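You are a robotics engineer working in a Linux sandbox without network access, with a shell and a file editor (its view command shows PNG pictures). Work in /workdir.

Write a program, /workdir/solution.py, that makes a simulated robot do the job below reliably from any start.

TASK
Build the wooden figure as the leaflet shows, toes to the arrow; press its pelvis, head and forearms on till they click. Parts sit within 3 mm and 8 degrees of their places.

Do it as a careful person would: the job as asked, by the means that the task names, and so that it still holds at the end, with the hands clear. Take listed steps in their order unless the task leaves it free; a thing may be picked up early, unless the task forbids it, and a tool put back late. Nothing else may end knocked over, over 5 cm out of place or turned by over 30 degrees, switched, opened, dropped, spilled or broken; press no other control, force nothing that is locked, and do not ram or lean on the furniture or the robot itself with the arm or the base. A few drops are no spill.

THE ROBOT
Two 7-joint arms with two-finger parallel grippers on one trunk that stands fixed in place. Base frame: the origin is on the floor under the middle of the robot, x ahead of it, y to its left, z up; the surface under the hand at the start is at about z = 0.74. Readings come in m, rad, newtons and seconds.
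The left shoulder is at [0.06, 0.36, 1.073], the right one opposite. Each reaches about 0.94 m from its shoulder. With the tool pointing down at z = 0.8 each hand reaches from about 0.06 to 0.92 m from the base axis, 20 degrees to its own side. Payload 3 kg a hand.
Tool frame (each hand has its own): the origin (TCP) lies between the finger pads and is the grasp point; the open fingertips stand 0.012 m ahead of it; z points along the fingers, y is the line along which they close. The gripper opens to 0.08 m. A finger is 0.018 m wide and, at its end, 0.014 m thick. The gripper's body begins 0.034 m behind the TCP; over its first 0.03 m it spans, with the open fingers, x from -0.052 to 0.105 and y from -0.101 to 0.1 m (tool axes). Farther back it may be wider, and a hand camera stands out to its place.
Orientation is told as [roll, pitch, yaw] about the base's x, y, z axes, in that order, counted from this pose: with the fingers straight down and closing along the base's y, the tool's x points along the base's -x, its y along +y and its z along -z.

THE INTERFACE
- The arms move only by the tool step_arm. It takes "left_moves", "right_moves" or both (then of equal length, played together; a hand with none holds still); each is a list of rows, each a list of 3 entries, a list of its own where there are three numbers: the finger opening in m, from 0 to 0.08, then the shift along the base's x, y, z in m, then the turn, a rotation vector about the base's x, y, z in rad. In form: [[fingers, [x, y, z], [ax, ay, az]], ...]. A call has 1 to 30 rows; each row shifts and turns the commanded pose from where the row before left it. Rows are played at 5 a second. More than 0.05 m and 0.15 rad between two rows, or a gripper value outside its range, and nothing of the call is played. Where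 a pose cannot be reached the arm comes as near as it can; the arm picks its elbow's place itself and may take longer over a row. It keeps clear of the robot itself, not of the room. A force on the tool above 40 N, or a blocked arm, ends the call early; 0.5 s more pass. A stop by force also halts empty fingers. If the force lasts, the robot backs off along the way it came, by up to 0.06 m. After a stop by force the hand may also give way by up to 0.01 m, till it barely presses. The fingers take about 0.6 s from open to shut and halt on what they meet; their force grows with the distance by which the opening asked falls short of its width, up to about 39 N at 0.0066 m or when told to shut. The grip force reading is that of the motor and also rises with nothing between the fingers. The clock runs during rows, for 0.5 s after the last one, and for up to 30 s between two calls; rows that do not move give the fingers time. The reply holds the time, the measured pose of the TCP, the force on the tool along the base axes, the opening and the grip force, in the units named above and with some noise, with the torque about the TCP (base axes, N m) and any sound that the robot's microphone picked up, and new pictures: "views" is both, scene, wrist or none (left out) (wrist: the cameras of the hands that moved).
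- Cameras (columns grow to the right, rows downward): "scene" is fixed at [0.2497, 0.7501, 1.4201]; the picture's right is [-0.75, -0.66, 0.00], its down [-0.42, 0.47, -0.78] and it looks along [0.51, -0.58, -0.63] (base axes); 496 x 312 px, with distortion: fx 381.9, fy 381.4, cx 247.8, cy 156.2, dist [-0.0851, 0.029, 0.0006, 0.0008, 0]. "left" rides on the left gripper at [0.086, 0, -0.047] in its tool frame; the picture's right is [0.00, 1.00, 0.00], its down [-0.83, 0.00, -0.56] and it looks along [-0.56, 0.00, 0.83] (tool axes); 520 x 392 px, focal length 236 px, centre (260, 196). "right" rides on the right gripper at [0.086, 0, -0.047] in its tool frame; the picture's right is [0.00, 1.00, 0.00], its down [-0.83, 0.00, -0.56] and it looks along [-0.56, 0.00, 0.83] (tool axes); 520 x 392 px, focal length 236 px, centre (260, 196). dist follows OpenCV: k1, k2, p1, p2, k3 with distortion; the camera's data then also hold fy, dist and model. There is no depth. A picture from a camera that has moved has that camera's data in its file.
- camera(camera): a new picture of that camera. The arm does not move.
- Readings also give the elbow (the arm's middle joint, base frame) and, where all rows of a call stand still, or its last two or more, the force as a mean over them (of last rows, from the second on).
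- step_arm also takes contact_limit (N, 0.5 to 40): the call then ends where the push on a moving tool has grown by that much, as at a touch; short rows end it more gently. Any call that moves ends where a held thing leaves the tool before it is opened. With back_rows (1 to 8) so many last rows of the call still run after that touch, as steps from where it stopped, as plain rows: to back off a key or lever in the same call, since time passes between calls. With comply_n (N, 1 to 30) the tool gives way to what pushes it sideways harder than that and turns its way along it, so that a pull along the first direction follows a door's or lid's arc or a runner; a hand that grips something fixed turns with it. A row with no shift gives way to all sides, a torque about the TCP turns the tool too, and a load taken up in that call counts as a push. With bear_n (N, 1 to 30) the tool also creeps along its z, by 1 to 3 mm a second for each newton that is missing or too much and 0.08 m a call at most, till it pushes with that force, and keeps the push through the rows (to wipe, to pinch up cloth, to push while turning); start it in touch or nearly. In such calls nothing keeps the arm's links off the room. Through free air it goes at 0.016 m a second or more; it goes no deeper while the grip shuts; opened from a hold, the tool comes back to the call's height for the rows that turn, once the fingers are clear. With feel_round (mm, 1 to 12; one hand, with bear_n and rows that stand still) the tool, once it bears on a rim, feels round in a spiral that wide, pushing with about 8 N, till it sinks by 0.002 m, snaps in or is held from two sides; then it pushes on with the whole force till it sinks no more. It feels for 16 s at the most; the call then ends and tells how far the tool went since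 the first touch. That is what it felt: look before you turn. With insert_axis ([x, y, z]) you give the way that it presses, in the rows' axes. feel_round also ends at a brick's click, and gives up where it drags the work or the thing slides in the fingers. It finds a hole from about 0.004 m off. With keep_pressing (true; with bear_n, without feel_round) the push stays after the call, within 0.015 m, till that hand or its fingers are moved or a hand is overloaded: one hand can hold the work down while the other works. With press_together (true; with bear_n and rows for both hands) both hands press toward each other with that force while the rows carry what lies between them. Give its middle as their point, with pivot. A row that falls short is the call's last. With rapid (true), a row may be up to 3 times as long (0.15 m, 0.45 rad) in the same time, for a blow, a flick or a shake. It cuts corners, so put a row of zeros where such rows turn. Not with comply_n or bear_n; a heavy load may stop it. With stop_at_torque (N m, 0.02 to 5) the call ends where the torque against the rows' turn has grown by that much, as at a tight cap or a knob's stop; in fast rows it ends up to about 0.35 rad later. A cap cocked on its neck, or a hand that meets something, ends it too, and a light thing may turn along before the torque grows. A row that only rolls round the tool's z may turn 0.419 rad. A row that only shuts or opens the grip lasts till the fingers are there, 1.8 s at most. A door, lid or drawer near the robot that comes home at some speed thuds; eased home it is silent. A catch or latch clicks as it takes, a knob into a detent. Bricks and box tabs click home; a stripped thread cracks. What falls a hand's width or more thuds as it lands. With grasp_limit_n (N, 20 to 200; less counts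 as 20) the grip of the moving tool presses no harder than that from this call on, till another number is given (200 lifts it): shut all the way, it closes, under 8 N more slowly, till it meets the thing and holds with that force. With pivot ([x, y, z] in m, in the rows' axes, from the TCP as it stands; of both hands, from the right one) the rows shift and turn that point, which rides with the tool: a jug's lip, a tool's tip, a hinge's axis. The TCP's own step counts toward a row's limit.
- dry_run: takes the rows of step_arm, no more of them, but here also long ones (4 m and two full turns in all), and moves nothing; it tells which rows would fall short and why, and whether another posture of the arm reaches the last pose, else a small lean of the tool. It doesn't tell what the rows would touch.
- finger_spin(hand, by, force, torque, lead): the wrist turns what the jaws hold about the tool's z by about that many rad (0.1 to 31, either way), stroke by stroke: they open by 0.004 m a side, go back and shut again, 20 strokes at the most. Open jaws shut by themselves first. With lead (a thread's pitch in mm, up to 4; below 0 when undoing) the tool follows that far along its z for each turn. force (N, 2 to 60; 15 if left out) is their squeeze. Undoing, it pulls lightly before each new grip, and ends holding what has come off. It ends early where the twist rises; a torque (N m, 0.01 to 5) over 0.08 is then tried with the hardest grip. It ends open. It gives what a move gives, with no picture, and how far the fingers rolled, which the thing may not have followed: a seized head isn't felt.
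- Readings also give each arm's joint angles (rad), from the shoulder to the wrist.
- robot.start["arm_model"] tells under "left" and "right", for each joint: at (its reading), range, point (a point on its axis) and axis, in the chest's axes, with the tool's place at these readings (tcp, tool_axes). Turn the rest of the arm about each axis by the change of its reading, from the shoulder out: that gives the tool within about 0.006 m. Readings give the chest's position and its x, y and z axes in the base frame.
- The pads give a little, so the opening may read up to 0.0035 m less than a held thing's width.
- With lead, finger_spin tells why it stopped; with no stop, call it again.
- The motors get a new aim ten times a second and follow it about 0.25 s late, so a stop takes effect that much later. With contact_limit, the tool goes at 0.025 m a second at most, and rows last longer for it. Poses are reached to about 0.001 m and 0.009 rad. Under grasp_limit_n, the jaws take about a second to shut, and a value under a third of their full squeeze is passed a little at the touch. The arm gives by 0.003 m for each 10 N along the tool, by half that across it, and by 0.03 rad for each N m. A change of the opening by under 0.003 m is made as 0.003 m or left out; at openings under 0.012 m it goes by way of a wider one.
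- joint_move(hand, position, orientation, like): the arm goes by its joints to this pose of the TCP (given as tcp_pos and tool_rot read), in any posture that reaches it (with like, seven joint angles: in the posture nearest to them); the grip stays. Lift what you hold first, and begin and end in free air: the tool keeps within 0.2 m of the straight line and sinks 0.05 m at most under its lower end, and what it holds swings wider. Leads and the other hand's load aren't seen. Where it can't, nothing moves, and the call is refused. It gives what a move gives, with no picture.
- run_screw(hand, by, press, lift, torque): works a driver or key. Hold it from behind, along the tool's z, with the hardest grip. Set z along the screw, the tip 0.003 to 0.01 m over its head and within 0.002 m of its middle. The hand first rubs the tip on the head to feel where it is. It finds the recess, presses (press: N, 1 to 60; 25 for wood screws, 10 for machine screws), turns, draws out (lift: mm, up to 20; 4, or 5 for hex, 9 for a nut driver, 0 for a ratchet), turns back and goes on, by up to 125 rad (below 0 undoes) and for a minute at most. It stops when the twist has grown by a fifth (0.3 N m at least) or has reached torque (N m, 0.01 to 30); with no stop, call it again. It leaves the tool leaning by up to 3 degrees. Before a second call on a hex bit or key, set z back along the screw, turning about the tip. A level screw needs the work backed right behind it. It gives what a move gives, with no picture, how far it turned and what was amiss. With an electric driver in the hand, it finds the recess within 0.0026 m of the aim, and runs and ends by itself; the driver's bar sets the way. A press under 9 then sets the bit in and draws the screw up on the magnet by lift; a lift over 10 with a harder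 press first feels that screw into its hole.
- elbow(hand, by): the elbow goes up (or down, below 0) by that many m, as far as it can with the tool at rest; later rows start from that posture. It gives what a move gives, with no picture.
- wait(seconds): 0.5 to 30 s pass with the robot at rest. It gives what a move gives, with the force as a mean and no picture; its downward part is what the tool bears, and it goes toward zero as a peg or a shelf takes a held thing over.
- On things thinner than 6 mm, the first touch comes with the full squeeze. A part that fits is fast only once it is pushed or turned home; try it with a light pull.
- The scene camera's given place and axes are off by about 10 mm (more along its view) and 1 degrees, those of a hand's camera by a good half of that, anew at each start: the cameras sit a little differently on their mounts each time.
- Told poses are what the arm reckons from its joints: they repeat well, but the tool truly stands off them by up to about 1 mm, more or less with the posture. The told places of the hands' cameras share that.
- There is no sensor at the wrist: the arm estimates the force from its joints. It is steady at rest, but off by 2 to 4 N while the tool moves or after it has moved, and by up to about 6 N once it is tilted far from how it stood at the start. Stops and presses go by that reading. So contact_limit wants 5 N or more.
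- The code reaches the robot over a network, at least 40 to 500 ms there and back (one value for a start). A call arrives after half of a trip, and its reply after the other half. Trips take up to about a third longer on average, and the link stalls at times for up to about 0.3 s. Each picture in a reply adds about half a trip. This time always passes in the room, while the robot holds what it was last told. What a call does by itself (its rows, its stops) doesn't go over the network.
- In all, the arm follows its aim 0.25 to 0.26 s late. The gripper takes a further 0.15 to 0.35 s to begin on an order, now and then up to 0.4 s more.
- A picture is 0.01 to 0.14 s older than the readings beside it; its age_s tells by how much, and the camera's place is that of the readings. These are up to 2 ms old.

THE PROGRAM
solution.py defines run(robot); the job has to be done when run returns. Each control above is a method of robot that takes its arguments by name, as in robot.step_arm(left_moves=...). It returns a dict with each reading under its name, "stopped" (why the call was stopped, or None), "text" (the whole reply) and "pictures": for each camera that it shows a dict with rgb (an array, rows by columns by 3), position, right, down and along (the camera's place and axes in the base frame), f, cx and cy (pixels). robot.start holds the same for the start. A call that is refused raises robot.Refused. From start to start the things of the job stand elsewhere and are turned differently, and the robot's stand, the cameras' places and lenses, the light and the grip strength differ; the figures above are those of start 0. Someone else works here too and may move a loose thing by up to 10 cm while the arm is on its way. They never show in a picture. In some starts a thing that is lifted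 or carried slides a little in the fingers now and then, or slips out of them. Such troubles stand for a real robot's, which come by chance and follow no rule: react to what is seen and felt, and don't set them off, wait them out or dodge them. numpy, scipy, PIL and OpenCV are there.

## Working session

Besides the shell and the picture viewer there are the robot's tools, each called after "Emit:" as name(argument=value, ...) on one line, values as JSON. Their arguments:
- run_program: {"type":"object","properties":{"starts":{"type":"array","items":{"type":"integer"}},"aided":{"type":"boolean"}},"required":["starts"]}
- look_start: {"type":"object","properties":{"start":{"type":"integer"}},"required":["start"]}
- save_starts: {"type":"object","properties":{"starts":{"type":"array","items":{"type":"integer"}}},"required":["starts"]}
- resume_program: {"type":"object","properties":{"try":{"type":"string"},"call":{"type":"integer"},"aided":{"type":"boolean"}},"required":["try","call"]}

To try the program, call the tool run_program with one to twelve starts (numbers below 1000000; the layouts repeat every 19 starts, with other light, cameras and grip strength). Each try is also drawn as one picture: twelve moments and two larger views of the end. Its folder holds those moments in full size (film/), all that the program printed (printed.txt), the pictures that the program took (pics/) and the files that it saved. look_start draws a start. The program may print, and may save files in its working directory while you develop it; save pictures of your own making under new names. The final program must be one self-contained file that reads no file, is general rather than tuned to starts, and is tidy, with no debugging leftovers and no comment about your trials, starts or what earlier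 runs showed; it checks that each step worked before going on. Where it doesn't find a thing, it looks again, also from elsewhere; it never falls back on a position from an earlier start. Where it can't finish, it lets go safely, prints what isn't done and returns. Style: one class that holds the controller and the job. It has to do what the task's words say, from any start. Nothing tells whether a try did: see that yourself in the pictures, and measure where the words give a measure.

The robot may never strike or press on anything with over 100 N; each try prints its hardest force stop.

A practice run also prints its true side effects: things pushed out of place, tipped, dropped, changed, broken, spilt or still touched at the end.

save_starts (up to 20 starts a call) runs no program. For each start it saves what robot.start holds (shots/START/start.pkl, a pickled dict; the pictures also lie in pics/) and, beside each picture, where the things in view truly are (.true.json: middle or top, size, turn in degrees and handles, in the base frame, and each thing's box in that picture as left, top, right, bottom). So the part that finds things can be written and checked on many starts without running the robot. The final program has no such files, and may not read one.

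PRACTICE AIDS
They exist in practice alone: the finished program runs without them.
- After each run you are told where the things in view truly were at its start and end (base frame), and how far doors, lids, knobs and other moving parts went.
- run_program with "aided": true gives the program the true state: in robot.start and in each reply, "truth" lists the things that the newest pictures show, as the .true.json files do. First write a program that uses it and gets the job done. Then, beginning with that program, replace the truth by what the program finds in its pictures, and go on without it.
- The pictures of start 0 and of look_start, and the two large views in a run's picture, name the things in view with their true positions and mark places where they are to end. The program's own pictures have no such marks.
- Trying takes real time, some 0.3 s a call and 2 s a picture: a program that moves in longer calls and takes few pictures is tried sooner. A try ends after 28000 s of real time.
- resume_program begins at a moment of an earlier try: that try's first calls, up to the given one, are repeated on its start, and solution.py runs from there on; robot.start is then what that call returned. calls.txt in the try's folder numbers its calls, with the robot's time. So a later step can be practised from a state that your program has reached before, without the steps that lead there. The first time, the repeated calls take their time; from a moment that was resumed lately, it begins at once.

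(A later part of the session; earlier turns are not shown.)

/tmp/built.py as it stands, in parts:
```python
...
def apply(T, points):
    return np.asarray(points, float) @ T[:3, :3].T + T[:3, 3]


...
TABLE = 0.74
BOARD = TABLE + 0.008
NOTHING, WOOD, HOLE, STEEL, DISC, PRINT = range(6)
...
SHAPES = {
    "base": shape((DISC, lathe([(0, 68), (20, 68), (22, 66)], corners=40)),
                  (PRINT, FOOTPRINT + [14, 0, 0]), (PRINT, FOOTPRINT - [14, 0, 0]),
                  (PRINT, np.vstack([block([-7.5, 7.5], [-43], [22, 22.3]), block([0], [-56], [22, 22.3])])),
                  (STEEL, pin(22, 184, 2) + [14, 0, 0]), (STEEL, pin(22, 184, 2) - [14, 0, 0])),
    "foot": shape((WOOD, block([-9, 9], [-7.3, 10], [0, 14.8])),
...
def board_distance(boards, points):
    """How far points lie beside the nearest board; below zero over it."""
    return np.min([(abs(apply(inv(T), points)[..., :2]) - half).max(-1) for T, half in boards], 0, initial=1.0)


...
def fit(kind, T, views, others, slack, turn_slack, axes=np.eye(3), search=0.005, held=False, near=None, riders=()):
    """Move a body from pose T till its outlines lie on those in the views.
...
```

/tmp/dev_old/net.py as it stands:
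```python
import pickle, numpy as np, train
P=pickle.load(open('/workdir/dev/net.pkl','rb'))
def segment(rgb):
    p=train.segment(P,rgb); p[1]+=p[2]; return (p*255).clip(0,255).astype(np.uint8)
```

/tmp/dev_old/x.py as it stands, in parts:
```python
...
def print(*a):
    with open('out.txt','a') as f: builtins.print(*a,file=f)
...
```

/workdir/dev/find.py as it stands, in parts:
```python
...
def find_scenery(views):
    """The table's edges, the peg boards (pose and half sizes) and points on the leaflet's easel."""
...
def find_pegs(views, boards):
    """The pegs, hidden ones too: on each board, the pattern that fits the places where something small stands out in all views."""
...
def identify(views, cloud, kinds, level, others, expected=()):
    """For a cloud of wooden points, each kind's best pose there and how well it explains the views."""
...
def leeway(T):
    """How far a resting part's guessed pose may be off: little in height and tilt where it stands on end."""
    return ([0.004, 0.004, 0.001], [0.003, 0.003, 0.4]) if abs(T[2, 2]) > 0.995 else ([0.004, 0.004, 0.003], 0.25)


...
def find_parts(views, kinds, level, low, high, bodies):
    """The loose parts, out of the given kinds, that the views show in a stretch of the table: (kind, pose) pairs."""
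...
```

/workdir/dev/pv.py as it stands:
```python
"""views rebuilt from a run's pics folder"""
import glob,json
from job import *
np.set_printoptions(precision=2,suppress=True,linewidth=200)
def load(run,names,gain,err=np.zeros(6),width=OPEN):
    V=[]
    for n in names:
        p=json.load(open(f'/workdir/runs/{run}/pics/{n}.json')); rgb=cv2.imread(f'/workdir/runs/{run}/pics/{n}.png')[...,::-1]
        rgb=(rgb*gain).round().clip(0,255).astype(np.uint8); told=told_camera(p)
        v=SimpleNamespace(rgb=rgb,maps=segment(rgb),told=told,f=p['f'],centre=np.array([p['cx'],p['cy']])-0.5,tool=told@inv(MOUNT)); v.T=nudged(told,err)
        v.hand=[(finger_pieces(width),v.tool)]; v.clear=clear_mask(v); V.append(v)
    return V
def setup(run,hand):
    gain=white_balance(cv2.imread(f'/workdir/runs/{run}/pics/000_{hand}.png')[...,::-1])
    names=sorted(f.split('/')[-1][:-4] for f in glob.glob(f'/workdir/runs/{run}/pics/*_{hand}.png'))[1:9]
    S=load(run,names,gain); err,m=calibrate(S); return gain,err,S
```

```bash
cd /workdir; cat dev/sight.py
```

```text
from find import *
from net import segment

# Views of the table's left half: where the camera is, the spot that it looks at, and the way that the fingers point.
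SURVEY = [((0.40, 0.38, 1.07), (0.58, 0.38), (1, 0)), ((0.36, 0.12, 1.07), (0.50, 0.12), (1, 0.3)),
          ((0.58, 0.04, 1.12), (0.60, 0.28), (0.4, 1)), ((0.58, 0.12, 1.13), (0.74, 0.06), (1, -0.4)),
          ((0.70, 0.20, 1.11), (0.84, 0.10), (1, -0.8)), ((0.66, 0.34, 1.11), (0.79, 0.36), (1, 0.1)),
          ((0.56, 0.44, 1.10), (0.62, 0.24), (0.2, -1)), ((0.56, 0.28, 1.12), (0.52, 0.30), (1, 0.2))]
STUBBY = (*REVERSIBLE, "head")
PAD = np.array([0, 0, 0.003])


def middle_of(part):
    return apply(part.T, SHAPES[part.kind].middle)


def upright(T):
    return T[2, 2] > 0.999


def unlikeliness(part, grip, axes):
    """The cost of believing that a held part has gone to another grip; it slides most easily along the last of the axes."""
    shift = (apply(grip @ inv(part.grip), PAD) - PAD) @ axes
    off_pads = np.linalg.norm((apply(grip, SHAPES[part.kind].skin) - PAD)[:, ::2], axis=1).min() > 0.007
    return 40 * np.hypot(*shift[:2]) + 4 * abs(shift[2]) + 0.15 * np.linalg.norm(gap(part.grip, grip)[1]) + off_pads


class Sight(Motion):
    # ---- seeing ----

    def bodies(self, *ignored):
        """The pieces and poses of all known parts, standing or held."""
        held = [(part, self.tool(hand) @ part.grip) for hand, part in self.held.items() if part and part not in ignored]
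        return [(SHAPES[part.kind].pieces, T) for part, T in [(part, part.T) for part in self.standing(*ignored)] + held]

    def loose(self, *ignored):
        return [part for part in self.standing(*ignored) if not part.mounted]

    def look(self, hand, *goals, step=0.015, settling=False):
        """Take a picture, after a short move if there is a goal; what the hand holds is measured in it."""
        if goals:
            reply = self.slide(hand, *goals, step=step, views="wrist")
        else:
            reply = self.fingers(hand, self.opening[hand], 1, views="wrist")
        if reply["stopped"]:
            raise Stuck("the hand was stopped on its way")
        picture = reply["pictures"][hand]
        rgb = (picture["rgb"] * self.gains[hand]).round().clip(0, 255).astype(np.uint8)
        view = SimpleNamespace(rgb=rgb, maps=segment(rgb), told=told_camera(picture), f=picture["f"],
                               centre=np.array([picture["cx"], picture["cy"]]) - 0.5, tool=self.tool(hand))
        view.T = nudged(view.told, self.mount_error[hand])
        view.hand = [(finger_pieces(self.width(hand)), view.tool)]
        part = self.held[hand]
        if part:
            self.measure_grip(hand, view, settling)
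            view.hand.append((SHAPES[part.kind].pieces, view.tool @ part.grip))
        view.clear = clear_mask(view)
        return view

    def holds(self, hand):
        return self.width(hand) > 0.45 * self.held[hand].width

    def measure_grip(self, hand, view, settling):
        """Find how the held part sits: it settles along the fingers as they shut, and may slide down or pivot later."""
        part = self.held[hand]
        if not self.holds(hand):
            raise Stuck(f"the {part.kind} has slipped out")
        others, down = self.bodies(part), unit(-view.tool[2, :3] * [1, 0, 1])
        axes = frame([0, 0, 0], Z if settling else down, Y)[:3, :3]
        slack = [0.0004, 0.0003, 0.0015] if settling else [0.0002, 0.0001, 0.0004]
        rolls = (part.kind == "pelvis") * (1 - (part.grip[:3, 2] @ axes[:, 1:]) ** 2)
        riders = self.riders() if part is self.base else []
        T, share, count = fit(part.kind, part.grip, [view], others, slack, [0.01, *0.004 + 0.026 * rolls], axes, 0.003,
                              held=True, riders=riders)
        if count < 15:
            return
        if share < 0.75:
            shifts = [0 * Z, *(0.004 * np.vstack([X, -X, Z, -Z])), *np.outer([0.006, 0.012, 0.019, 0.027], down)]
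            starts = [shifted(turn(Y, pivot) @ part.grip, shift) for shift in shifts for pivot in (0, 0.25, -0.25)]
            starts += [turn(axis, angle) @ part.grip for axis in (X, -X, Y, -Y) for angle in (0.5, 1.0) if part.kind in STUBBY]
            turn_slack = [0.15, *0.015 + 0.135 * np.maximum(rolls, part.kind in STUBBY)]
            fits = [fit(part.kind, start, [view], others, [0.0008, 0.0008, 0.004], turn_slack, axes, 0.005, held=True, riders=riders)
                    for start in starts]
            merits = [found * min(length / (0.8 * count + 1), 1) - unlikeliness(part, slid, axes) for slid, found, length in fits]
            if max(merits) > max(share + 0.15, 0.55):
                T, share, count = fits[np.argmax(merits)]
        part.grip, part.doubts = (T, 0) if share > 0.45 else (part.grip, part.doubts + 1)

    def check_grip(self, hand):
        part = self.held[hand]
        if part.doubts > 1:
            raise Stuck(f"the {part.kind} doesn't sit in the fingers as it should")
        if not close(inv(part.grip), inv(part.taken), 0.009, 0.12 if part.kind in ("pelvis", "forearm") else np.pi):
            raise Stuck(f"the {part.kind} has slid too far in the fingers")

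    def overview(self, hand):
        """Views of the table's half on a hand's side; with each search they lie farther from the usual places."""
        views, mirror = [], np.array([1, HANDS[hand], 1])
        for eye, at, heading in SURVEY:
            stray = self.random.uniform(-1, 1, 3) * (0.008 + 0.015 * min(self.searches, 3))
            for aside in ((0, 0, 0), (-0.04, 0, 0.07), (-0.08, 0.03, 0.14)):
                goal = aimed((np.add(eye, aside) + stray) * mirror, (np.append(at, TABLE) + 2 * stray * [1, 1, 0]) * mirror,
                             np.append(heading, 0) * mirror)
                if self.gripper_room([goal], OPEN, self.obstacles())[0] > 0.025:
                    try:
                        self.travel(hand, goal)
                    except Stuck:
                        continue
                    self.opening[hand] = OPEN
                    views.append(self.look(hand))
                    break
        return views

    def explore(self):
        """Calibrate the hands' cameras and map the table."""
        views = []
        for hand in HANDS:
            self.gains[hand] = white_balance(self.robot.start["pictures"][hand]["rgb"])
            seen = self.overview(hand)
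            self.mount_error[hand], misfit = calibrate(seen)
            if misfit > 0.001:
                seen += self.overview(hand)
                self.mount_error[hand], misfit = calibrate(seen)
            views += seen
        self.map_table(views)
        self.in_doubt = any(part.T is None for part in self.parts)

    def map_table(self, views):
        (self.front, self.back, self.end), self.boards, easel = find_scenery(views)
        self.take_stock(views)
        skin = block([-1.5, 1.5], [-1.5, 1.5], [3, 9.5]) / 1000
        self.fixtures = np.vstack([easel] + [peg + skin for peg in find_pegs(views, self.boards)])

    def take_stock(self, views):
        """Find the figure and all loose parts anew."""
        T = find_base(views, self.riders())
        if T is not None:
            self.carry(self.base, T)
        loose = [part for part in self.parts if not part.mounted]
        for part in loose:
            part.T = None
        rods = [part.T @ pose([x, 0, 0]) for part in self.standing() if part is self.base for x in (0.014, -0.014)]
        known = self.bodies() + [(ROD_ROOM, rod) for rod in rods]
        for kind, T in find_parts(views, [part.kind for part in loose], self.level, (self.front, self.end), (self.back, 0.66), known):
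            if all(np.linalg.norm((T - rod)[:2, 3]) > 0.006 for rod in rods):
                next(part for part in loose if part.kind == kind and part.T is None).T = T

    def search(self):
        """Look over the whole table again."""
        self.take_stock([view for hand in HANDS for view in self.overview(hand)])
        self.in_doubt, self.unseen = False, self.unseen[:0]
        self.searches = self.searches + 1 if any(part.T is None for part in self.parts) else 0

    def views_of(self, point, count, elevation):
        """Pictures of a point on the figure from so many sides."""
        points, views = self.obstacles(), []
        tree, options = cKDTree(points), []
        for azimuth, rise in itertools.product(np.radians(np.arange(90, 271, 22.5)), (elevation, elevation + 0.3)):
            toward = np.array([np.cos(azimuth) * np.cos(rise), np.sin(azimuth) * np.cos(rise), np.sin(rise)])
            for sense in (1, -1):
                T = aimed(point + 0.19 * toward, point, sense * toward * [1, 1, 0])
                if self.gripper_room([T], OPEN, points)[0] > 0.012:
                    options.append((toward, T, abs(azimuth - np.pi) + rise))
        choices = [[cost + extra + 0.5 * self.parked(hand), hand, toward, T, posture] for hand in HANDS if options
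                   for (toward, T, extra), posture, cost in zip(options, *self.reach(hand, [[o[1]] for o in options], tree))]
        while len(views) < count:
            cost, hand, toward, T, posture = min(choices, key=lambda choice: choice[0], default=[np.inf] * 5)
            if not np.isfinite(cost):
                raise Stuck("there is no place to look from")
            self.travel(hand, T, posture)
            views.append(self.look(hand))
            choices = [choice for choice in choices if choice[1] == hand and choice[2] @ toward < 0.88]
        return views

    def carry(self, part, T):
        """Note a new pose for a part, and for all that sits on it."""
        for rider in self.figure():
            if rider.carrier is part:
                self.carry(rider, T @ inv(part.T) @ rider.T)
        part.T = T

    def riders(self):
        """The bodies on the base, with their poses in its frame."""
        return [(SHAPES[part.kind].pieces, inv(self.base.T) @ part.T) for part in self.figure()[1:]]

    def lose(self, part, why):
        """Give up what was believed about a part's place."""
        self.in_doubt, part.sure = True, False
        if not part.mounted:
            part.T = None
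        raise Stuck(f"the {part.kind} {why}")

    def suspect(self, kind, T):
        """Keep clear of the room that a part would take at this pose, till the table has been looked over."""
        self.unseen, self.in_doubt = np.vstack([self.unseen, apply(T, SHAPES[kind].skin)]), True

    def recognise(self, part, views):
        """Measure a loose part in close views; it may turn out to be of another kind, or to be gone."""
        others, kind = self.bodies(part), part.kind
        rivals = [p for p in self.parts if not p.mounted and p not in self.held.values()
                  and 0.55 < SHAPES[p.kind].volume / SHAPES[kind].volume < 1.8]
        found = identify(views, apply(part.T, SHAPES[kind].skin), {p.kind for p in rivals}, self.level, others, [(kind, part.T)])
        best = max(found, key=lambda k: found[k][0] * (1.03 if k == kind else 1), default=None)
        if best is not None:
            T, share, _ = fit(best, found[best][1], views, others, *leeway(found[best][1]), search=0.002)
        if best is None or share < 0.55:
            self.lose(part, "is not where it was")
        part.T = T
        if best != kind:
            next(p for p in rivals if p.kind == best).kind, part.kind = kind, best
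            raise Stuck(f"what looked like the {kind} is the {best}")

    def refit(self, part, views, tip):
        """Correct the pose of a part of the figure if enough of its outline is found; the trunk takes the whole figure along."""
        others, T = self.bodies(part, *self.held.values()), part.T
        if upright(self.base.T) and T[2, 2] > 0.99:
            T = frame([*T[:2, 3], part.height], Z, T[:3, 0])
        turn_slack = [0.002, 0.002, 0.05] if part is self.base else [0.01, 0.01, 0.06]
        T, share, count = fit(part.kind, T, views, others, [0.003, 0.003, 0.001], turn_slack, search=0.006)
        if share < 0.5 or count < 20:
            return False
        if tip is not None:
            T = fit(part.kind, T, views, others, 0.0005, 1e-4, search=0.0015, near=tip)[0]
        if part.kind in ("pelvis", "chest"):
            self.carry(self.base, shifted(self.base.T, (apply(T, SHAPES[part.kind].middle) - middle_of(part)) * [1, 1, 0]))
        self.carry(part, T)
        return True

    def measure_mounted(self, part, views, tip=None):
        """Measure a part of the figure, most of all round a pin's tip; where too little of it shows, go by the whole figure."""
        limb = part.kind in ("upper arm", "forearm")
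        if limb:
            self.measure_mounted(part.carrier, views)
        if self.refit(part, views, tip):
            return
        others = self.bodies(*self.held.values(), *self.figure())
        T, share, count = fit("base", self.base.T, views, others, [0.003, 0.003, 0.0005], [0.001, 0.001, 0.04], search=0.008,
                              riders=self.riders())
        if count > 40 and share < 0.5:
            self.lose(self.base, "is not where it was")
        if count > 40:
            self.carry(self.base, T)
        if not self.refit(part, views, tip) and limb and wood_share(part.kind, part.T, views, self.bodies(part, *self.held.values())) < 0.3:
            self.lose(part, "is not on the figure")

    def find_spin(self, foot, views):
        """Find how a foot is turned on its rod; its toes can't point at the other rod."""
        gain = judge(views, apply(foot.T, 0.008 * Z), 0.05, 0.0015, self.bodies(foot))
        outward = unit((foot.T - self.base.T)[:3, 3] * [1, 1, 0])
        poses = [(foot.T @ turn(Z, angle), angle) for angle in np.arange(-np.pi, np.pi, 0.12)]
        T = max((choice for choice in poses if choice[0][:3, 1] @ outward < 0.8),
                key=lambda choice: gain("foot", choice[0]) - 30 * abs(choice[1]))[0]
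        fitted = fit("foot", T, views, self.bodies(foot), 0.0007, [0.003, 0.003, 0.1], search=0.003)[0]
        foot.T = T @ turn(Z, gap(T, fitted)[1][2])

    def sits(self, part, views, least):
        """Whether views show a mounted part where it should be: so great a share of its wood and outline, or more yet of its wood."""
        if part.kind == "foot":
            self.find_spin(part, views)
        others, axes = self.bodies(part), part.T[:3, :3]
        T, share, count = fit(part.kind, part.T, views, others, [0.0015, 0.0015, 0.002], [0.015, 0.015, 0.3], axes, 0.004)
        near = np.linalg.norm(gap(part.T, T)[0]) < min(0.007, 0.24 * np.ptp(SHAPES[part.kind].skin[:, 2]))
        return near and wood_share(part.kind, T, views, others) > least + 0.25 * (share < least or count < 12)
```

```bash
cd /workdir; sed -n 1,134p dev/find.py; sed -n 185,240p dev/find.py
```

```text
from vision import *
from scipy import ndimage
from scipy.optimize import linear_sum_assignment

# The ways of their own that may point up when parts rest on the table; an overturned foot tips onto its instep.
UPWARD = {"foot": (Z, 0.32 * Y - Z, X, -X), "shin": (Z, -Z, Y), "knee": (Z, Y, Y + Z), "thigh": (Z, -Z, Y), "pelvis": (Z, Y),
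          "waist": (Z, Y, Y + Z), "chest": (Z, -Z, Y), "neck": (Z, Y), "head": (Z, Y), "upper arm": (Z, Y), "forearm": (Z, Y, X)}
REVERSIBLE = ("knee", "waist", "neck")
# The patterns of pegs that the boards carry, in mm from a board's middle.
PEGS = [[(x, y, 0) for y in (-40, 40) for x in (-70, 0, 70)],
        [(x, y, 0) for y, xs in ((80, (-90, -30, 30, 90)), (0, (-70, 5, 80)), (-80, (-55, 51, 79))) for x in xs]]


def share_seen(views, masks, points, reach=0.6):
    """For a grid of points, the mean of the views' masks (0 to 255) where they show them, and how many do."""
    total, count = np.zeros((2,) + points.shape[:2], np.float32)
    for view, mask in zip(views, masks):
        pixels, depth = project(view, points)
        seen = sample(view.clear, pixels) * (depth > 0.02) * (depth < reach)
        total += seen * sample(mask, pixels).astype(np.float32) / 255
        count += seen
    return total / np.maximum(count, 1), count


def level_grid(xs, ys, z):
    return block(xs, ys, [z]).reshape(len(xs), len(ys), 3)


def regions(mask, grid, least):
    """Corner points, on the grid, of the mask's regions of more than so many cells; the largest first."""
    mask = cv2.morphologyEx(mask.astype(np.uint8), cv2.MORPH_OPEN, np.ones((7, 7)))
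    contours = sorted(cv2.findContours(mask, cv2.RETR_EXTERNAL, cv2.CHAIN_APPROX_SIMPLE)[0], key=cv2.contourArea)[::-1]
    return [grid[c[:, 0, 1], c[:, 0, 0], :2].astype(np.float32) for c in contours if cv2.contourArea(c) > least]


def find_scenery(views):
    """The table's edges, the peg boards (pose and half sizes) and points on the leaflet's easel."""
    xs, ys = np.arange(0.2, 1.35, 0.002), np.arange(-0.85, 0.7, 0.002)
    grid = level_grid(xs, ys, (TABLE + BOARD) / 2)
    masks = np.array([np.array(colours(view.rgb)) & (view.maps[WOOD] < 100) for view in views], np.uint8) * 255
    table, board, paper = [share_seen(views, masks[:, k], grid, 0.9)[0] > 0.6 for k in range(3)]
    across, along = xs[table[:, abs(ys) < 0.45].mean(1) > 0.25], ys[table.mean(0) > 0.15]
    front, back, right = across.min(), across.max(), along.min()
    inside = (grid[..., 0] > front) & (grid[..., 0] < back) & (grid[..., 1] > right)
    boards = []
    for region in regions(board & inside, grid, 3000):
        middle, size, angle = cv2.minAreaRect(region)
        boards.append((pose([*middle, BOARD]) @ turn(Z, np.radians(angle)), np.array(size) / 2 + 0.003))
    easel = [np.zeros((0, 3))]
    for region in regions(paper & inside, grid, 8000)[:1]:
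        corners = cv2.approxPolyDP(cv2.convexHull(region), 0.008, True)[:, 0]
        edges = np.roll(corners, -1, 0) - corners
        lower = edges[:, 1].argmin()
        T = frame([*corners[lower], TABLE], Z, [*edges[lower], 0])
        points = block(np.arange(-0.01, np.linalg.norm(edges[lower]) + 0.015, 0.008), np.arange(0, 0.24, 0.008), np.arange(0, 0.26, 0.008))
        top = np.minimum(2.0 * points[:, 1] + 0.008, 0.25)
        shell = (points[:, 2] > top - 0.016) | (points[:, 0] == points[0, 0]) | (points[:, 0] == points[-1, 0])
        easel.append(apply(T, points[shell & (points[:, 2] <= top)]))
    return (front, back, right), boards, np.vstack(easel)


def find_pegs(views, boards):
    """The pegs, hidden ones too: on each board, the pattern that fits the places where something small stands out in all views."""
    marks, pegs = [], []
    for view in views:
        light = (45 * np.log(cv2.GaussianBlur(view.rgb[..., 2].astype(np.float32), (0, 0), 0.6) + 10)).astype(np.uint8)
        marks.append(cv2.multiply(cv2.absdiff(light, cv2.medianBlur(light, 11)), 20))
    for T, half in boards:
        grid = apply(T, level_grid(*[np.arange(0.01 - h, h - 0.01, 0.001) for h in half], 0.002))
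        mark = cv2.GaussianBlur(share_seen(views, marks, grid, 0.45)[0], (0, 0), 1)
        seen = np.vstack([grid[(mark > 0.33) & (mark == ndimage.maximum_filter(mark, 21))] - 0.002 * Z, T[:3, 3]])
        patterns = [apply(T @ turn(Z, k * np.pi / 2), np.array(pattern) / 1000) for pattern in PEGS for k in range(4)]
        pattern = max(patterns, key=lambda pattern: np.mean(cKDTree(seen).query(pattern)[0] < 0.005))
        misses = seen[cKDTree(seen).query(pattern)[1]] - pattern
        pegs += list(pattern + np.median(misses * (np.linalg.norm(misses, axis=1, keepdims=True) < 0.005), 0))
    return pegs


def nearest_views(views, point, count):
    """The views that show a point best, from ways that differ."""
    seen = []
    for view in views:
        pixels, depth = project(view, point + 0.015 * np.vstack([X, -X, Y, -Y]))
        if depth.min() > 0.03 and in_picture(view, pixels).all() and sample(view.clear, pixels[None]).all():
            seen.append(view)
    lines = np.array([view.T[:3, 3] - point for view in seen]).reshape(-1, 3)
    cost, chosen = np.linalg.norm(lines, axis=1), []
    for _ in range(min(count, len(seen))):
        chosen.append(seen[cost.argmin()])
        best = cost.argmin()
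        cost = cost * (1 + 0.5 * np.exp(-(np.linalg.norm(unit(lines) - unit(lines[best]), axis=1) / 0.3) ** 2))
        cost[best] = np.inf
    return chosen


def judge(views, middle, radius, step, others):
    """A function that tells how much more of the views (in square mm each) a body near the middle would explain."""
    samples = []
    for view in views:
        centre, depth = project(view, middle)
        steps = np.arange(-radius, radius, step) * view.f / depth
        pixels = block(centre[0] + steps, centre[1] + steps, [0])[:, :2] + 0.3 * np.outer(np.tile(steps, len(steps)), [0.1, 0])
        pixels = pixels[in_picture(view, pixels)]
        if len(pixels):
            belief = np.array([sample(layer, pixels[None])[0] for layer in view.maps]) / 255
            belief[WOOD] += GLARE * belief[PRINT]
            belief = np.vstack([belief, np.full(len(pixels), 0.5)])
            material, _, depth = cast(view, pixels, others + view.hand)
            samples.append((view.T[:3, 3], rays_of(view, pixels), belief, material, depth))

    def gain(kind, T):
        total = 0.0
        for eye, rays, belief, before, nearest in samples:
            after = before
            for piece in SHAPES[kind].pieces:
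                depth = pierce(piece, T, eye, rays)
                after, nearest = np.where(depth < nearest, piece.material, after), np.minimum(depth, nearest)
            changed = np.nonzero(after != before)[0]
            total += (belief[after[changed], changed] - belief[before[changed], changed]).sum()
            total += (2 * belief[HOLE, after == HOLE] - 1).sum()
        return total * (1000 * step) ** 2 / max(len(samples), 1)

    return gain


def resting(kind, upward, heading, place):
    """The pose in which a part rests at a place with the given way of its own pointing up."""
    R = turn(Z, heading) @ inv(frame([0, 0, 0], upward, -Y if abs(unit(upward)[2]) > 0.9 else Z))
    middle = apply(R, SHAPES[kind].middle)
    return shifted(R, place - [middle[0], middle[1], apply(R, SHAPES[kind].skin)[:, 2].min()])


def guesses(kind, place, heading):
    """Poses in which a part may rest at a place, where the wood that was seen stretches along heading."""
    solid = (share > 0.72) & (count >= 2)
    free = points[solid][:, 2] > level(points[solid])
    for pieces, T in bodies:
        for piece in pieces:
            free &= (apply(inv(T), points[solid]) @ piece.faces[:, :3].T + piece.faces[:, 3]).max(1) > 0.005
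    solid[solid] = free
    labels, count = ndimage.label(solid.reshape(len(xs), len(ys), -1))
    labels, points = labels[labels > 0], points[solid]
    return [cloud for cloud in (points[labels == k + 1] for k in range(count)) if len(cloud) >= 10 and cloud[:, 2].min() < TABLE + 0.04]


def find_parts(views, kinds, level, low, high, bodies):
    """The loose parts, out of the given kinds, that the views show in a stretch of the table: (kind, pose) pairs."""
    kinds, found = list(kinds), []
    while kinds:
        known = bodies + [(SHAPES[kind].pieces, T) for kind, T in found]
        results = [identify(views, cloud, set(kinds), level, known) for cloud in wooden_clouds(views, level, low, high, known)]
        scores = np.array([[max(result.get(kind, (0,))[0], 0) for kind in kinds] for result in results]).reshape(-1, len(kinds))
        new = [(kinds[k], results[n][kinds[k]][1]) for n, k in zip(*linear_sum_assignment(-scores))
               if scores[n, k] > 0.35e6 * SHAPES[kinds[k]].volume ** (2 / 3)]
        if not new:
            break
        for kind, _ in new:
            kinds.remove(kind)
        found += new
    return found


def find_base(views, riders):
    """The pose of the figure's base, or None; riders are the bodies on it, with poses in its frame."""
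    grid = level_grid(np.arange(0.25, 1.05, 0.004), np.arange(-0.65, 0.65, 0.004), TABLE + 0.022)
    share, count = share_seen(views, [cv2.add(view.maps[DISC], view.maps[PRINT]) for view in views], grid)
    disc = cv2.getStructuringElement(cv2.MORPH_ELLIPSE, (35, 35)).astype(np.float32)
    match = cv2.filter2D(share * (count > 0), -1, disc / disc.sum())
    if match.max() < 0.5:
        return None
    middle = grid[np.unravel_index(match.argmax(), match.shape)]
    views = nearest_views(views, middle, 4)
    gain = judge(views, middle, 0.06, 0.003, [])
    T = max((pose([*middle[:2], TABLE]) @ turn(Z, yaw) for yaw in np.arange(0, 2 * np.pi, np.pi / 12)), key=lambda T: gain("base", T))

    def fitted(T, *leeway):
        return fit("base", T, views, [(pieces, T @ at) for pieces, at in riders], *leeway, search=0.008)

    T, share, _ = fitted(T, [0.005, 0.005, 0.001], [0.003, 0.003, 0.2])
    if share < 0.7:
        for way in np.radians(np.arange(0, 360, 45)):
            leaning = pose(T[:3, 3] + 0.008 * Z) @ turn(turn(Z, way)[:3, 0], 0.18) @ pose(rotation=T[:3, :3])
            leaning, found, _ = fitted(fitted(leaning, 0.01, 0.15)[0], 0.01, 0.15)
            if found > max(share, 0.55):
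                T, share = leaning, found
    return T if share > 0.4 else None
```

```bash
cd /workdir; cat dev/vision.py dev/net.py
```

```text
from motion import *
import cv2
from scipy.optimize import least_squares

FINGER = 6
TABLE_HUE = np.array([1.39, 1.0, 0.505])


def told_camera(picture):
    axes = np.column_stack([picture["right"], picture["down"], picture["along"]])
    return pose(picture["position"], Rotation.from_matrix(axes).as_matrix())


def nudged(T, change):
    """A pose shifted and turned in its own axes."""
    return T @ pose(change[:3], Rotation.from_rotvec(change[3:6]).as_matrix())


def project(view, points):
    """Pixel places and depths of points."""
    local = (points - view.T[:3, 3]) @ view.T[:3, :3]
    return local[..., :2] / np.maximum(local[..., 2:], 0.005) * view.f + view.centre, local[..., 2]


def rays_of(view, pixels):
    return np.column_stack([(pixels - view.centre) / view.f, np.ones(len(pixels))]) @ view.T[:3, :3].T


def on_level(view, pixels, z):
    rays = rays_of(view, pixels)
    return view.T[:3, 3] + rays * ((z - view.T[2, 3]) / rays[:, 2:])


def sample(image, pixels):
    pixels = pixels.astype(np.float32)
    return cv2.remap(image, pixels[..., 0], pixels[..., 1], cv2.INTER_LINEAR)


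def in_picture(view, pixels, border=2):
    return ((pixels > border) & (pixels < 2 * view.centre - border)).all(-1)


def colours(rgb):
    """Masks of the table's wood, the boards' blue and pale paper or wall."""
    red, green, blue = np.moveaxis(cv2.GaussianBlur(rgb.astype(np.float32), (0, 0), 1.2) + 1, 2, 0)
    table = (blue < 0.55 * red) & (green > 0.5 * red) & (green < 0.95 * red) & (red > 25)
    board = (red < 0.85 * blue) & (blue > 25)
    return table, board, ~table & ~board & (green > 55) & (blue > 0.7 * red)


def white_balance(rgb):
    """Gains for red, green and blue that give the table in a picture its usual hue."""
    table = cv2.blur(rgb.astype(np.float32), (3, 3))[colours(rgb)[0]] + 1
    if len(table) < 5000:
        return np.ones(3)
    gains = TABLE_HUE / np.median(table / table[:, 1:2], 0)
    return gains / gains.prod() ** (1 / 3)


def table_matches(views, search):
    """Pixel pairs of the same spots of table grain in pairs of views."""
    cell, half = 0.001, 18
    middle = np.median([on_level(view, view.centre[None], TABLE)[0] for view in views], 0)
    steps = np.arange(-300, 300) * cell
    grid = block(middle[0] + steps, middle[1] + steps, [TABLE]).reshape(600, 600, 3)
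    grains, masks, matches = [], [], []
    for view in views:
        pixels, depth = project(view, grid)
        grain = sample(np.log(view.rgb[..., :2].mean(2, dtype=np.float32) + 10), pixels)
        mask = sample(colours(view.rgb)[0].astype(np.uint8), pixels)
        mask *= (depth > 0) & (np.linalg.norm(grid - view.T[:3, 3], axis=2) < 0.52)
        grains.append((cv2.GaussianBlur(grain, (0, 0), 0.8) - cv2.GaussianBlur(grain, (0, 0), 4)) * cv2.erode(mask, np.ones((5, 5))))
        masks.append(mask.astype(np.float32))
    reach = half + search
    for i, j in itertools.combinations(range(len(views)), 2):
        shared, found = cv2.blur(masks[i] * masks[j], (2 * half + 1,) * 2) > 0.93, []
        for r, c in itertools.product(range(reach, 600 - reach, 30), repeat=2):
            if not shared[r, c]:
                continue
            score = cv2.matchTemplate(grains[j][r - reach:r + reach + 1, c - reach:c + reach + 1],
                                      grains[i][r - half:r + half + 1, c - half:c + half + 1], cv2.TM_CCOEFF_NORMED)
            _, best, _, (b, a) = cv2.minMaxLoc(score)
            if best < 0.5 or min(a, b) < 1 or max(a, b) >= 2 * search:
                continue
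            s = score[a - 1:a + 2, b - 1:b + 2]
            mixed = (s[2, 2] + s[0, 0] - s[0, 2] - s[2, 0]) / 4
            curve = [[s[0, 1] + s[2, 1] - 2 * best, mixed], [mixed, s[1, 0] + s[1, 2] - 2 * best]]
            if np.linalg.det(curve) > 1e-5:
                fine = np.linalg.solve(curve, [(s[0, 1] - s[2, 1]) / 2, (s[1, 0] - s[1, 2]) / 2])
                if abs(fine).max() <= 1:
                    found.append((grid[r, c], grid[r, c] + cell * np.append(fine + [a - search, b - search], 0)))
        if found:
            here, there = np.swapaxes(found, 0, 1)
            matches.append((views[i], project(views[i], here)[0], views[j], project(views[j], there)[0]))
    return matches


def calibrate(views):
    """The error of a hand camera's mount, from the table's grain in several views; and the misfit that is left."""
    error = np.zeros(7)

    def misfit(error):
        for view in views:
            view.T = nudged(view.told, error)
        level = TABLE + error[6]
        apart = [(on_level(a, here, level) - on_level(b, there, level))[:, :2].ravel() for a, here, b, there in matches]
        return 1000 * np.concatenate(apart + [np.full(30, 0.3 * error[6])])

    for search, scales in ((24, (5, 1.5, 0.5)), (6, (0.4,)), (3, (0.3,))):
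        matches = table_matches(views, search)
        for scale in scales:
            error = least_squares(misfit, error, loss="cauchy", f_scale=scale, x_scale=0.001).x
        left = misfit(error)[:-30]
    return error[:6], np.median(abs(left)) / 1000 if len(left) > 200 else np.inf


def finger_pieces(opening):
    """The fingers and the gripper's body as they hide things from their own camera, a little enlarged."""
    pieces = [convex(FINGER, block([-22, 22], [-100, 100], [-40, -33]))]
    for side, w in itertools.product((1, -1), [opening * 500]):
        pad = block([-10.5, 10.5], [side * (w - 1), side * (w + 15)], [-10, 13])
        stem = np.vstack([block([-10.5, 10.5], [side * (w + 4), side * (w + 16)], [-8]),
                          block([-13, 13], [side * (w + 10), side * (w + 30)], [-36])])
        pieces += [convex(FINGER, pad), convex(FINGER, stem)]
    return pieces


def clear_mask(view):
    """Where the fingers and their load leave the picture free."""
    clear = np.ones(view.rgb.shape[:2], np.uint8)
    for pieces, T in view.hand:
        for piece in pieces:
            cv2.fillConvexPoly(clear, cv2.convexHull(project(view, apply(T, piece.corners))[0].astype(np.int32)), 0)
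    return clear


def cast(view, pixels, bodies):
    """The material met first at each pixel, the number of its body and its depth; bodies are (pieces, pose)."""
    rays, eye = rays_of(view, pixels), view.T[:3, 3]
    nearest, material, owner = np.full(len(rays), np.inf), np.zeros(len(rays), int), np.full(len(rays), -1)
    axis = unit(rays.mean(0))
    spread = np.arccos((unit(rays) @ axis).min().clip(-1, 1))
    for number, (pieces, T) in enumerate(bodies):
        for piece in pieces:
            to_centre = apply(T, piece.centre) - eye
            distance = np.linalg.norm(to_centre)
            if np.arccos(np.clip(to_centre @ axis / distance, -1, 1)) < spread + np.arcsin(min(piece.radius / distance, 1)):
                depth = pierce(piece, T, eye, rays)
                first = depth < nearest
                nearest[first], material[first], owner[first] = depth[first], piece.material, number
    return material, owner, nearest


def outline(view, pieces, T, others):
    """Points (in the body's frame) on the visible outlines of a body, with their normals in the picture and materials."""
    points, normals, materials = [], [], []
    for piece in pieces:
        pixels, depth = project(view, apply(T, piece.corners))
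        if depth.min() < 0.012:
            continue
        order = cv2.convexHull(pixels.astype(np.float32), returnPoints=False)[:, 0]
        order = np.append(order, order[0])
        edges = np.diff(pixels[order], axis=0)
        run = np.append(0, np.cumsum(np.linalg.norm(edges, axis=1)))
        count = int(np.clip(run[-1] / (1.5 if piece.material == HOLE else 3), 8, 120))
        places = (np.arange(count) + 0.5) * run[-1] / count
        which = np.searchsorted(run, places) - 1
        share = ((places - run[which]) / (run[which + 1] - run[which]))[:, None]
        points.append(piece.corners[order[which]] * (1 - share) + piece.corners[order[which + 1]] * share)
        normals.append(unit(edges[which, ::-1] * [1, -1]))
        materials.append(np.full(count, piece.material))
    if not points:
        return np.zeros((0, 3)), np.zeros((0, 2)), np.zeros(0, int)
    points, normals, materials = np.vstack(points), np.vstack(normals), np.concatenate(materials)
    pixels = project(view, apply(T, points))[0]
    met, owner, _ = cast(view, np.vstack([pixels - 0.4 * normals, pixels + 1.5 * normals]),
                      [(pieces, T)] + view.hand + others)
    inside, outside = met.reshape(2, -1)
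    keep = (inside == materials) & (owner[:len(points)] == 0) & (outside != materials) & (outside != FINGER)
    keep &= in_picture(view, pixels) & ~((materials == WOOD) & (outside == HOLE))
    return points[keep], normals[keep], materials[keep]


def find_edges(view, pixels, normals, materials, reach):
    """How far along each normal its material ends in the picture, and how clearly."""
    offsets = np.arange(-np.ceil(reach) - 2, np.ceil(reach) + 2.1, 0.5)
    lines = pixels[:, None] + offsets[:, None] * normals[:, None]
    profile = np.zeros(lines.shape[:2], np.float32)
    for material in np.unique(materials):
        chosen = materials == material
        profile[chosen] = sample(view.maps[material], lines[chosen]) / 255
    fall, places = np.maximum(-np.diff(profile), 0), offsets[1:] - 0.25
    smooth = cv2.blur(fall, (5, 1))
    peak = places[(smooth * np.exp(-(places / reach) ** 2)).argmax(1)]
    fall = fall * (abs(places - peak[:, None]) < 2.1)
    clarity = fall.sum(1)
    return (fall * places).sum(1) / (clarity + 1e-6), clarity * (clarity > 0.2)


def wood_share(kind, T, views, others):
    """How wooden the views look where only this body would make them so; one half where they don't tell."""
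    beliefs = [np.full(12, 0.5)]
    for view in views:
        pixels = project(view, apply(T, SHAPES[kind].skin))[0].clip(0, 2 * view.centre)
        pixels = block(*[np.arange(low, high + 1, 2.0) for low, high in zip(pixels.min(0), pixels.max(0))], [0])[:, :2]
        before, _, behind = cast(view, pixels, view.hand + others)
        after, _, depth = cast(view, pixels, [(SHAPES[kind].pieces, T)])
        telling = (after == WOOD) & (before != WOOD) & (depth < behind) & in_picture(view, pixels)
        columns, rows = pixels[telling].round().astype(int).T
        beliefs.append((view.maps[WOOD, rows, columns] + GLARE * view.maps[PRINT, rows, columns]) / 255)
    return np.concatenate(beliefs).mean()


def fit(kind, T, views, others, slack, turn_slack, axes=np.eye(3), search=0.005, held=False, near=None, riders=()):
    """Move a body from pose T till its outlines lie on those in the views.

    slack and turn_slack tell how far it may be off along and about the given axes. A held body's pose is told
    in the tool's frame. With near, only the outline round that point of the body counts. Riders are bodies, with
    poses in its frame, that count as part of it. Gives the pose, the share of the outline that was found, and the
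    outline's length.
    """
    pieces, start = SHAPES[kind].pieces + [moved(piece, at) for rider, at in riders for piece in rider], T
    middle = pieces[0].centre
    spread = np.concatenate([np.broadcast_to(slack, 3), np.broadcast_to(turn_slack, 3)])
    both = np.kron(np.eye(2), axes)
    prior = both @ np.diag(spread ** -2.0) @ both.T
    share = count = 0
    for width in (search, search, max(0.5 * search, 0.0015), 0.0015, 0.001):
        seen, worth = [], []
        for view in views:
            carrier = view.tool if held else np.eye(4)
            points, normals, materials = outline(view, pieces, carrier @ T, others)
            if near is not None:
                nearby = np.linalg.norm(points - near, axis=1) < 0.045
                points, normals, materials = points[nearby], normals[nearby], materials[nearby]
            if len(points):
                pixels, depth = project(view, apply(carrier @ T, points))
                reach = np.clip(width * view.f / depth.mean(), 2.0, 25.0)
                offset, clarity = find_edges(view, pixels, normals, materials, reach)
                seen.append((view, carrier, points, normals, (pixels * normals).sum(1) + offset, clarity, reach))
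                worth.append(np.where(materials == STEEL, 0.3 if held else 1.0, 1.0))
        if not seen:
            return T, 0.0, 0
        for _ in range(3):
            centre = apply(T, middle)
            strayed = np.concatenate([centre - apply(start, middle), gap(start, T)[1]])
            H, g, found = prior.copy(), -prior @ strayed, []
            for view, carrier, points, normals, edge, clarity, reach in seen:
                placed = apply(T, points)
                pixels, depth = project(view, apply(carrier, placed))
                slope = np.column_stack([normals * view.f, -((pixels - view.centre) * normals).sum(1)]) / depth[:, None]
                slope = slope @ view.T[:3, :3].T @ carrier[:3, :3]
                J = np.hstack([slope, np.cross(placed - centre, slope)])
                error = edge - (pixels * normals).sum(1)
                weight = clarity ** 2 / (1 + (error / (0.45 * reach)) ** 2) / 1.2 ** 2
                H, g = H + J.T @ (J * weight[:, None]), g + J.T @ (weight * error)
                found.append((clarity > 0) & (abs(error) < 1.0 + 0.0005 * view.f / depth))
            change = np.linalg.solve(H, g)
            T = pose(centre + change[:3]) @ turn(change[3:], 1) @ pose(-centre) @ T
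        found = np.concatenate(found)
        share, count = np.average(found, weights=np.concatenate(worth)), len(found)
    return T, share, count
import base64, lzma, functools, io
from shapes import WOOD, HOLE
import numpy as np, cv2
from weights import WEIGHTS, WIDTHS
# ----


@functools.cache
def network():
    """The layers of the pixel classifier, a small U-Net: the change of scale before each, its kernels and its biases."""
    a, b, c = WIDTHS
    channels = [3, a, a, b, b, c, c, c, c, b, a, a, 6]
    data, layers = io.BytesIO(lzma.decompress(base64.b85decode("".join(WEIGHTS.split())))), []
    for change, inputs, outputs in zip("--v-vvv^^^^-", channels, channels[1:]):
        scale, bias = np.frombuffer(data.read(4 * outputs), np.float16).astype(np.float32).reshape(2, -1, 1)
        kernels = np.frombuffer(data.read(9 * inputs * outputs), np.int8).reshape(outputs, -1)
        layers.append((change, kernels * scale, bias))
    return layers


def segment(rgb):
    """For each material a map (0 to 255) of how surely the picture shows it; holes also count as wood."""
    height, width, _ = rgb.shape
    padded = cv2.copyMakeBorder(rgb, 0, -height % 16, 0, -width % 16, cv2.BORDER_REFLECT)
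    red, green, blue = np.log(np.moveaxis(padded, 2, 0).astype(np.float32) + 8)
    x, skipped = np.stack([1.5 * (green - 4.4), 5 * (red - green) - 1, 3 * (green - blue) - 1]), []
    for change, kernels, bias in network():
        if change == "v":
            skipped.append(x)
            x = (x[:, ::2, ::2] + x[:, ::2, 1::2] + x[:, 1::2, ::2] + x[:, 1::2, 1::2]) / 4
        elif change == "^":
            x = x.repeat(2, 1).repeat(2, 2) + skipped.pop()
        windows = np.lib.stride_tricks.sliding_window_view(np.pad(x, ((0, 0), (1, 1), (1, 1))), (3, 3), (1, 2))
        scores = np.stack([kernels @ row.reshape(kernels.shape[1], -1) + bias for row in windows.transpose(1, 3, 4, 0, 2)], 1)
        x = np.maximum(scores, 0.1 * scores)
    odds = np.exp(scores - scores.max(0))[:, :height, :width]
    maps = odds / odds.sum(0)
    maps[WOOD] += maps[HOLE]
    return (255 * maps).clip(0, 255).astype(np.uint8)
```

```bash
cd /workdir/dev; export OPENBLAS_NUM_THREADS=1; cat > t142.py <<'E'
from pv import *
from builtins import print
run='049_start142'
gain,err,S=setup(run,'right'); print(gain,err)
names=sorted((f.split('/')[-1][:-4] for f in glob.glob(f'/workdir/runs/{run}/pics/*_right.png')),key=lambda n:int(n.split('_')[0]))
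print(names[-60:])
V=load(run,names[-2:],gain,err)
tiles=[np.hstack([v.rgb[...,::-1],np.dstack([v.maps[WOOD],v.maps[DISC],v.maps[PRINT]])]) for v in V]
cv2.imwrite('/workdir/v/a.png',np.vstack(tiles))
E
python3 t142.py
```

```text
[0.98 1.   1.02] [-0.01  0.   -0.01 -0.01  0.   -0.  ]
['601_right', '603_right', '606_right', '608_right', '610_right', '612_right', '614_right', '616_right', '618_right', '619_right', '642_right', '644_right', '647_right', '649_right', '651_right', '653_right', '655_right', '657_right', '659_right', '660_right', '681_right', '683_right', '686_right', '688_right', '690_right', '692_right', '694_right', '696_right', '698_right', '699_right', '721_right', '723_right', '726_right', '728_right', '730_right', '732_right', '734_right', '736_right', '738_right', '739_right', '760_right', '762_right', '765_right', '767_right', '769_right', '771_right', '773_right', '775_right', '777_right', '778_right', '800_right', '802_right', '805_right', '807_right', '809_right', '811_right', '813_right', '815_right', '817_right', '818_right']
```

View /workdir/v/a.png

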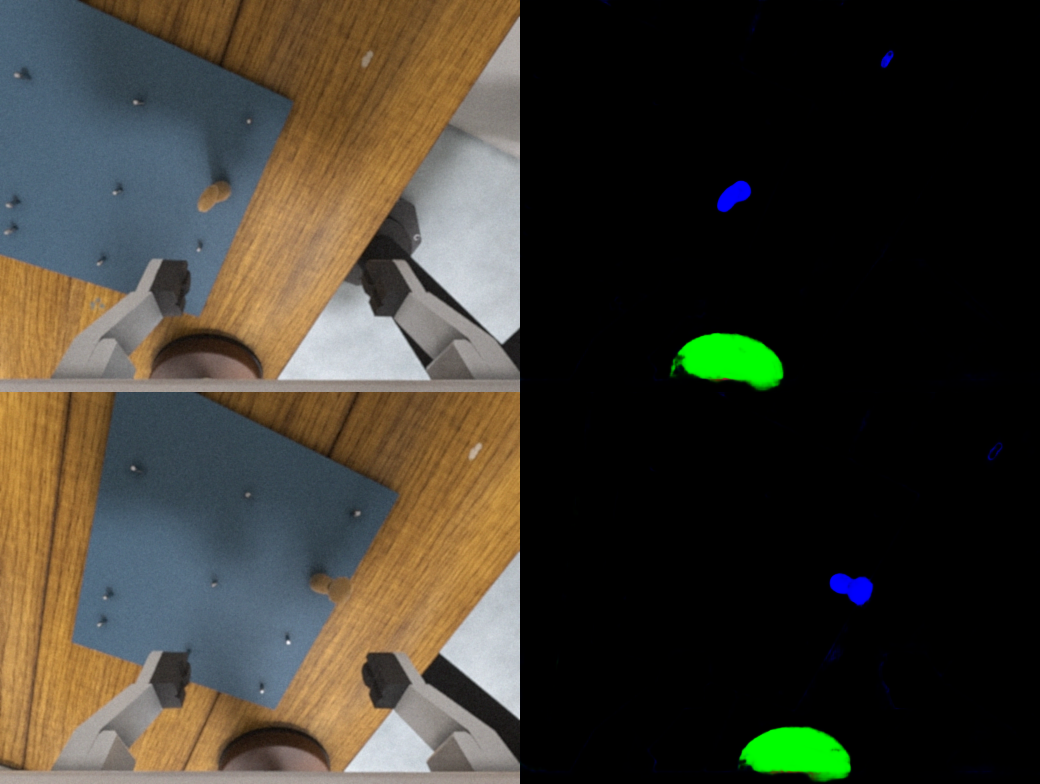

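```bash
cd /workdir/dev; export OPENBLAS_NUM_THREADS=1; cat > t142.py <<'E'
from pv import *
from builtins import print
run='049_start142'
gain,err,S=setup(run,'right'); print(gain,1000*err)
gl,el,SL=setup(run,'left')
(front,back,end),boards,easel=find_scenery(SL+S); print(front,back,end,boards)
level=lambda p:np.where(board_distance(boards,p)<0.002,BOARD,TABLE)
pegs=np.array(find_pegs(SL+S,boards)); print(1000*pegs)
names=sorted((f.split('/')[-1][:-4] for f in glob.glob(f'/workdir/runs/{run}/pics/*_right.png')),key=lambda n:int(n.split('_')[0]))
V=load(run,names[-10:],gain,err)
pickle=__import__('pickle'); pickle.dump((V,S,boards),open('/tmp/v142.pkl','wb'))
def show(kind,T): return f"{kind} {1000*T[:3,3]} z {T[:3,2]} x {T[:3,0]}"
for W in (S,V[:8]):
  for kind,T in find_parts(W,['forearm'],level,(0.5,-0.5),(0.95,-0.1),[]):
    print(show(kind,T))
    f=identify(V[8:],apply(T,SHAPES[kind].skin),{'forearm'},level,[],[(kind,T)])
    for k,(s,T2) in f.items():
        T3,sh,c=fit(k,T2,V[8:],[],*leeway(T2),search=0.002); print('  ',s,show(k,T3),sh,c)
E
python3 t142.py
```

```text
[0.98 1.   1.02] [-8.51  3.12 -9.9  -9.78  1.9  -2.12]
0.49400000000000027 1.2140000000000009 -0.5239999999999997 [(array([[ 0.  , -1.  ,  0.  ,  0.72],
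       [ 1.  ,  0.  ,  0.  , -0.21],
       [ 0.  ,  0.  ,  1.  ,  0.75],
       [ 0.  ,  0.  ,  0.  ,  1.  ]]), array([0.12, 0.11])), (array([[ 0.  , -1.  ,  0.  ,  0.74],
       [ 1.  ,  0.  ,  0.  ,  0.35],
       [ 0.  ,  0.  ,  1.  ,  0.75],
       [ 0.  ,  0.  ,  0.  ,  1.  ]]), array([0.1 , 0.07]))]
[[ 639.  -301.5  748. ]
 [ 639.  -241.5  748. ]
 [ 639.  -181.5  748. ]
 [ 639.  -121.5  748. ]
 [ 719.  -281.5  748. ]
 [ 719.  -206.5  748. ]
 [ 719.  -131.5  748. ]
 [ 799.  -266.5  748. ]
 [ 799.  -160.5  748. ]
 [ 799.  -132.5  748. ]
 [ 779.   278.   748. ]
 [ 779.   348.   748. ]
 [ 779.   418.   748. ]
 [ 699.   278.   748. ]
 [ 699.   348.   748. ]
 [ 699.   418.   748. ]]
forearm [ 639.05 -301.13  748.82] z [0. 0. 1.] x [ 0.06 -1.    0.  ]
```

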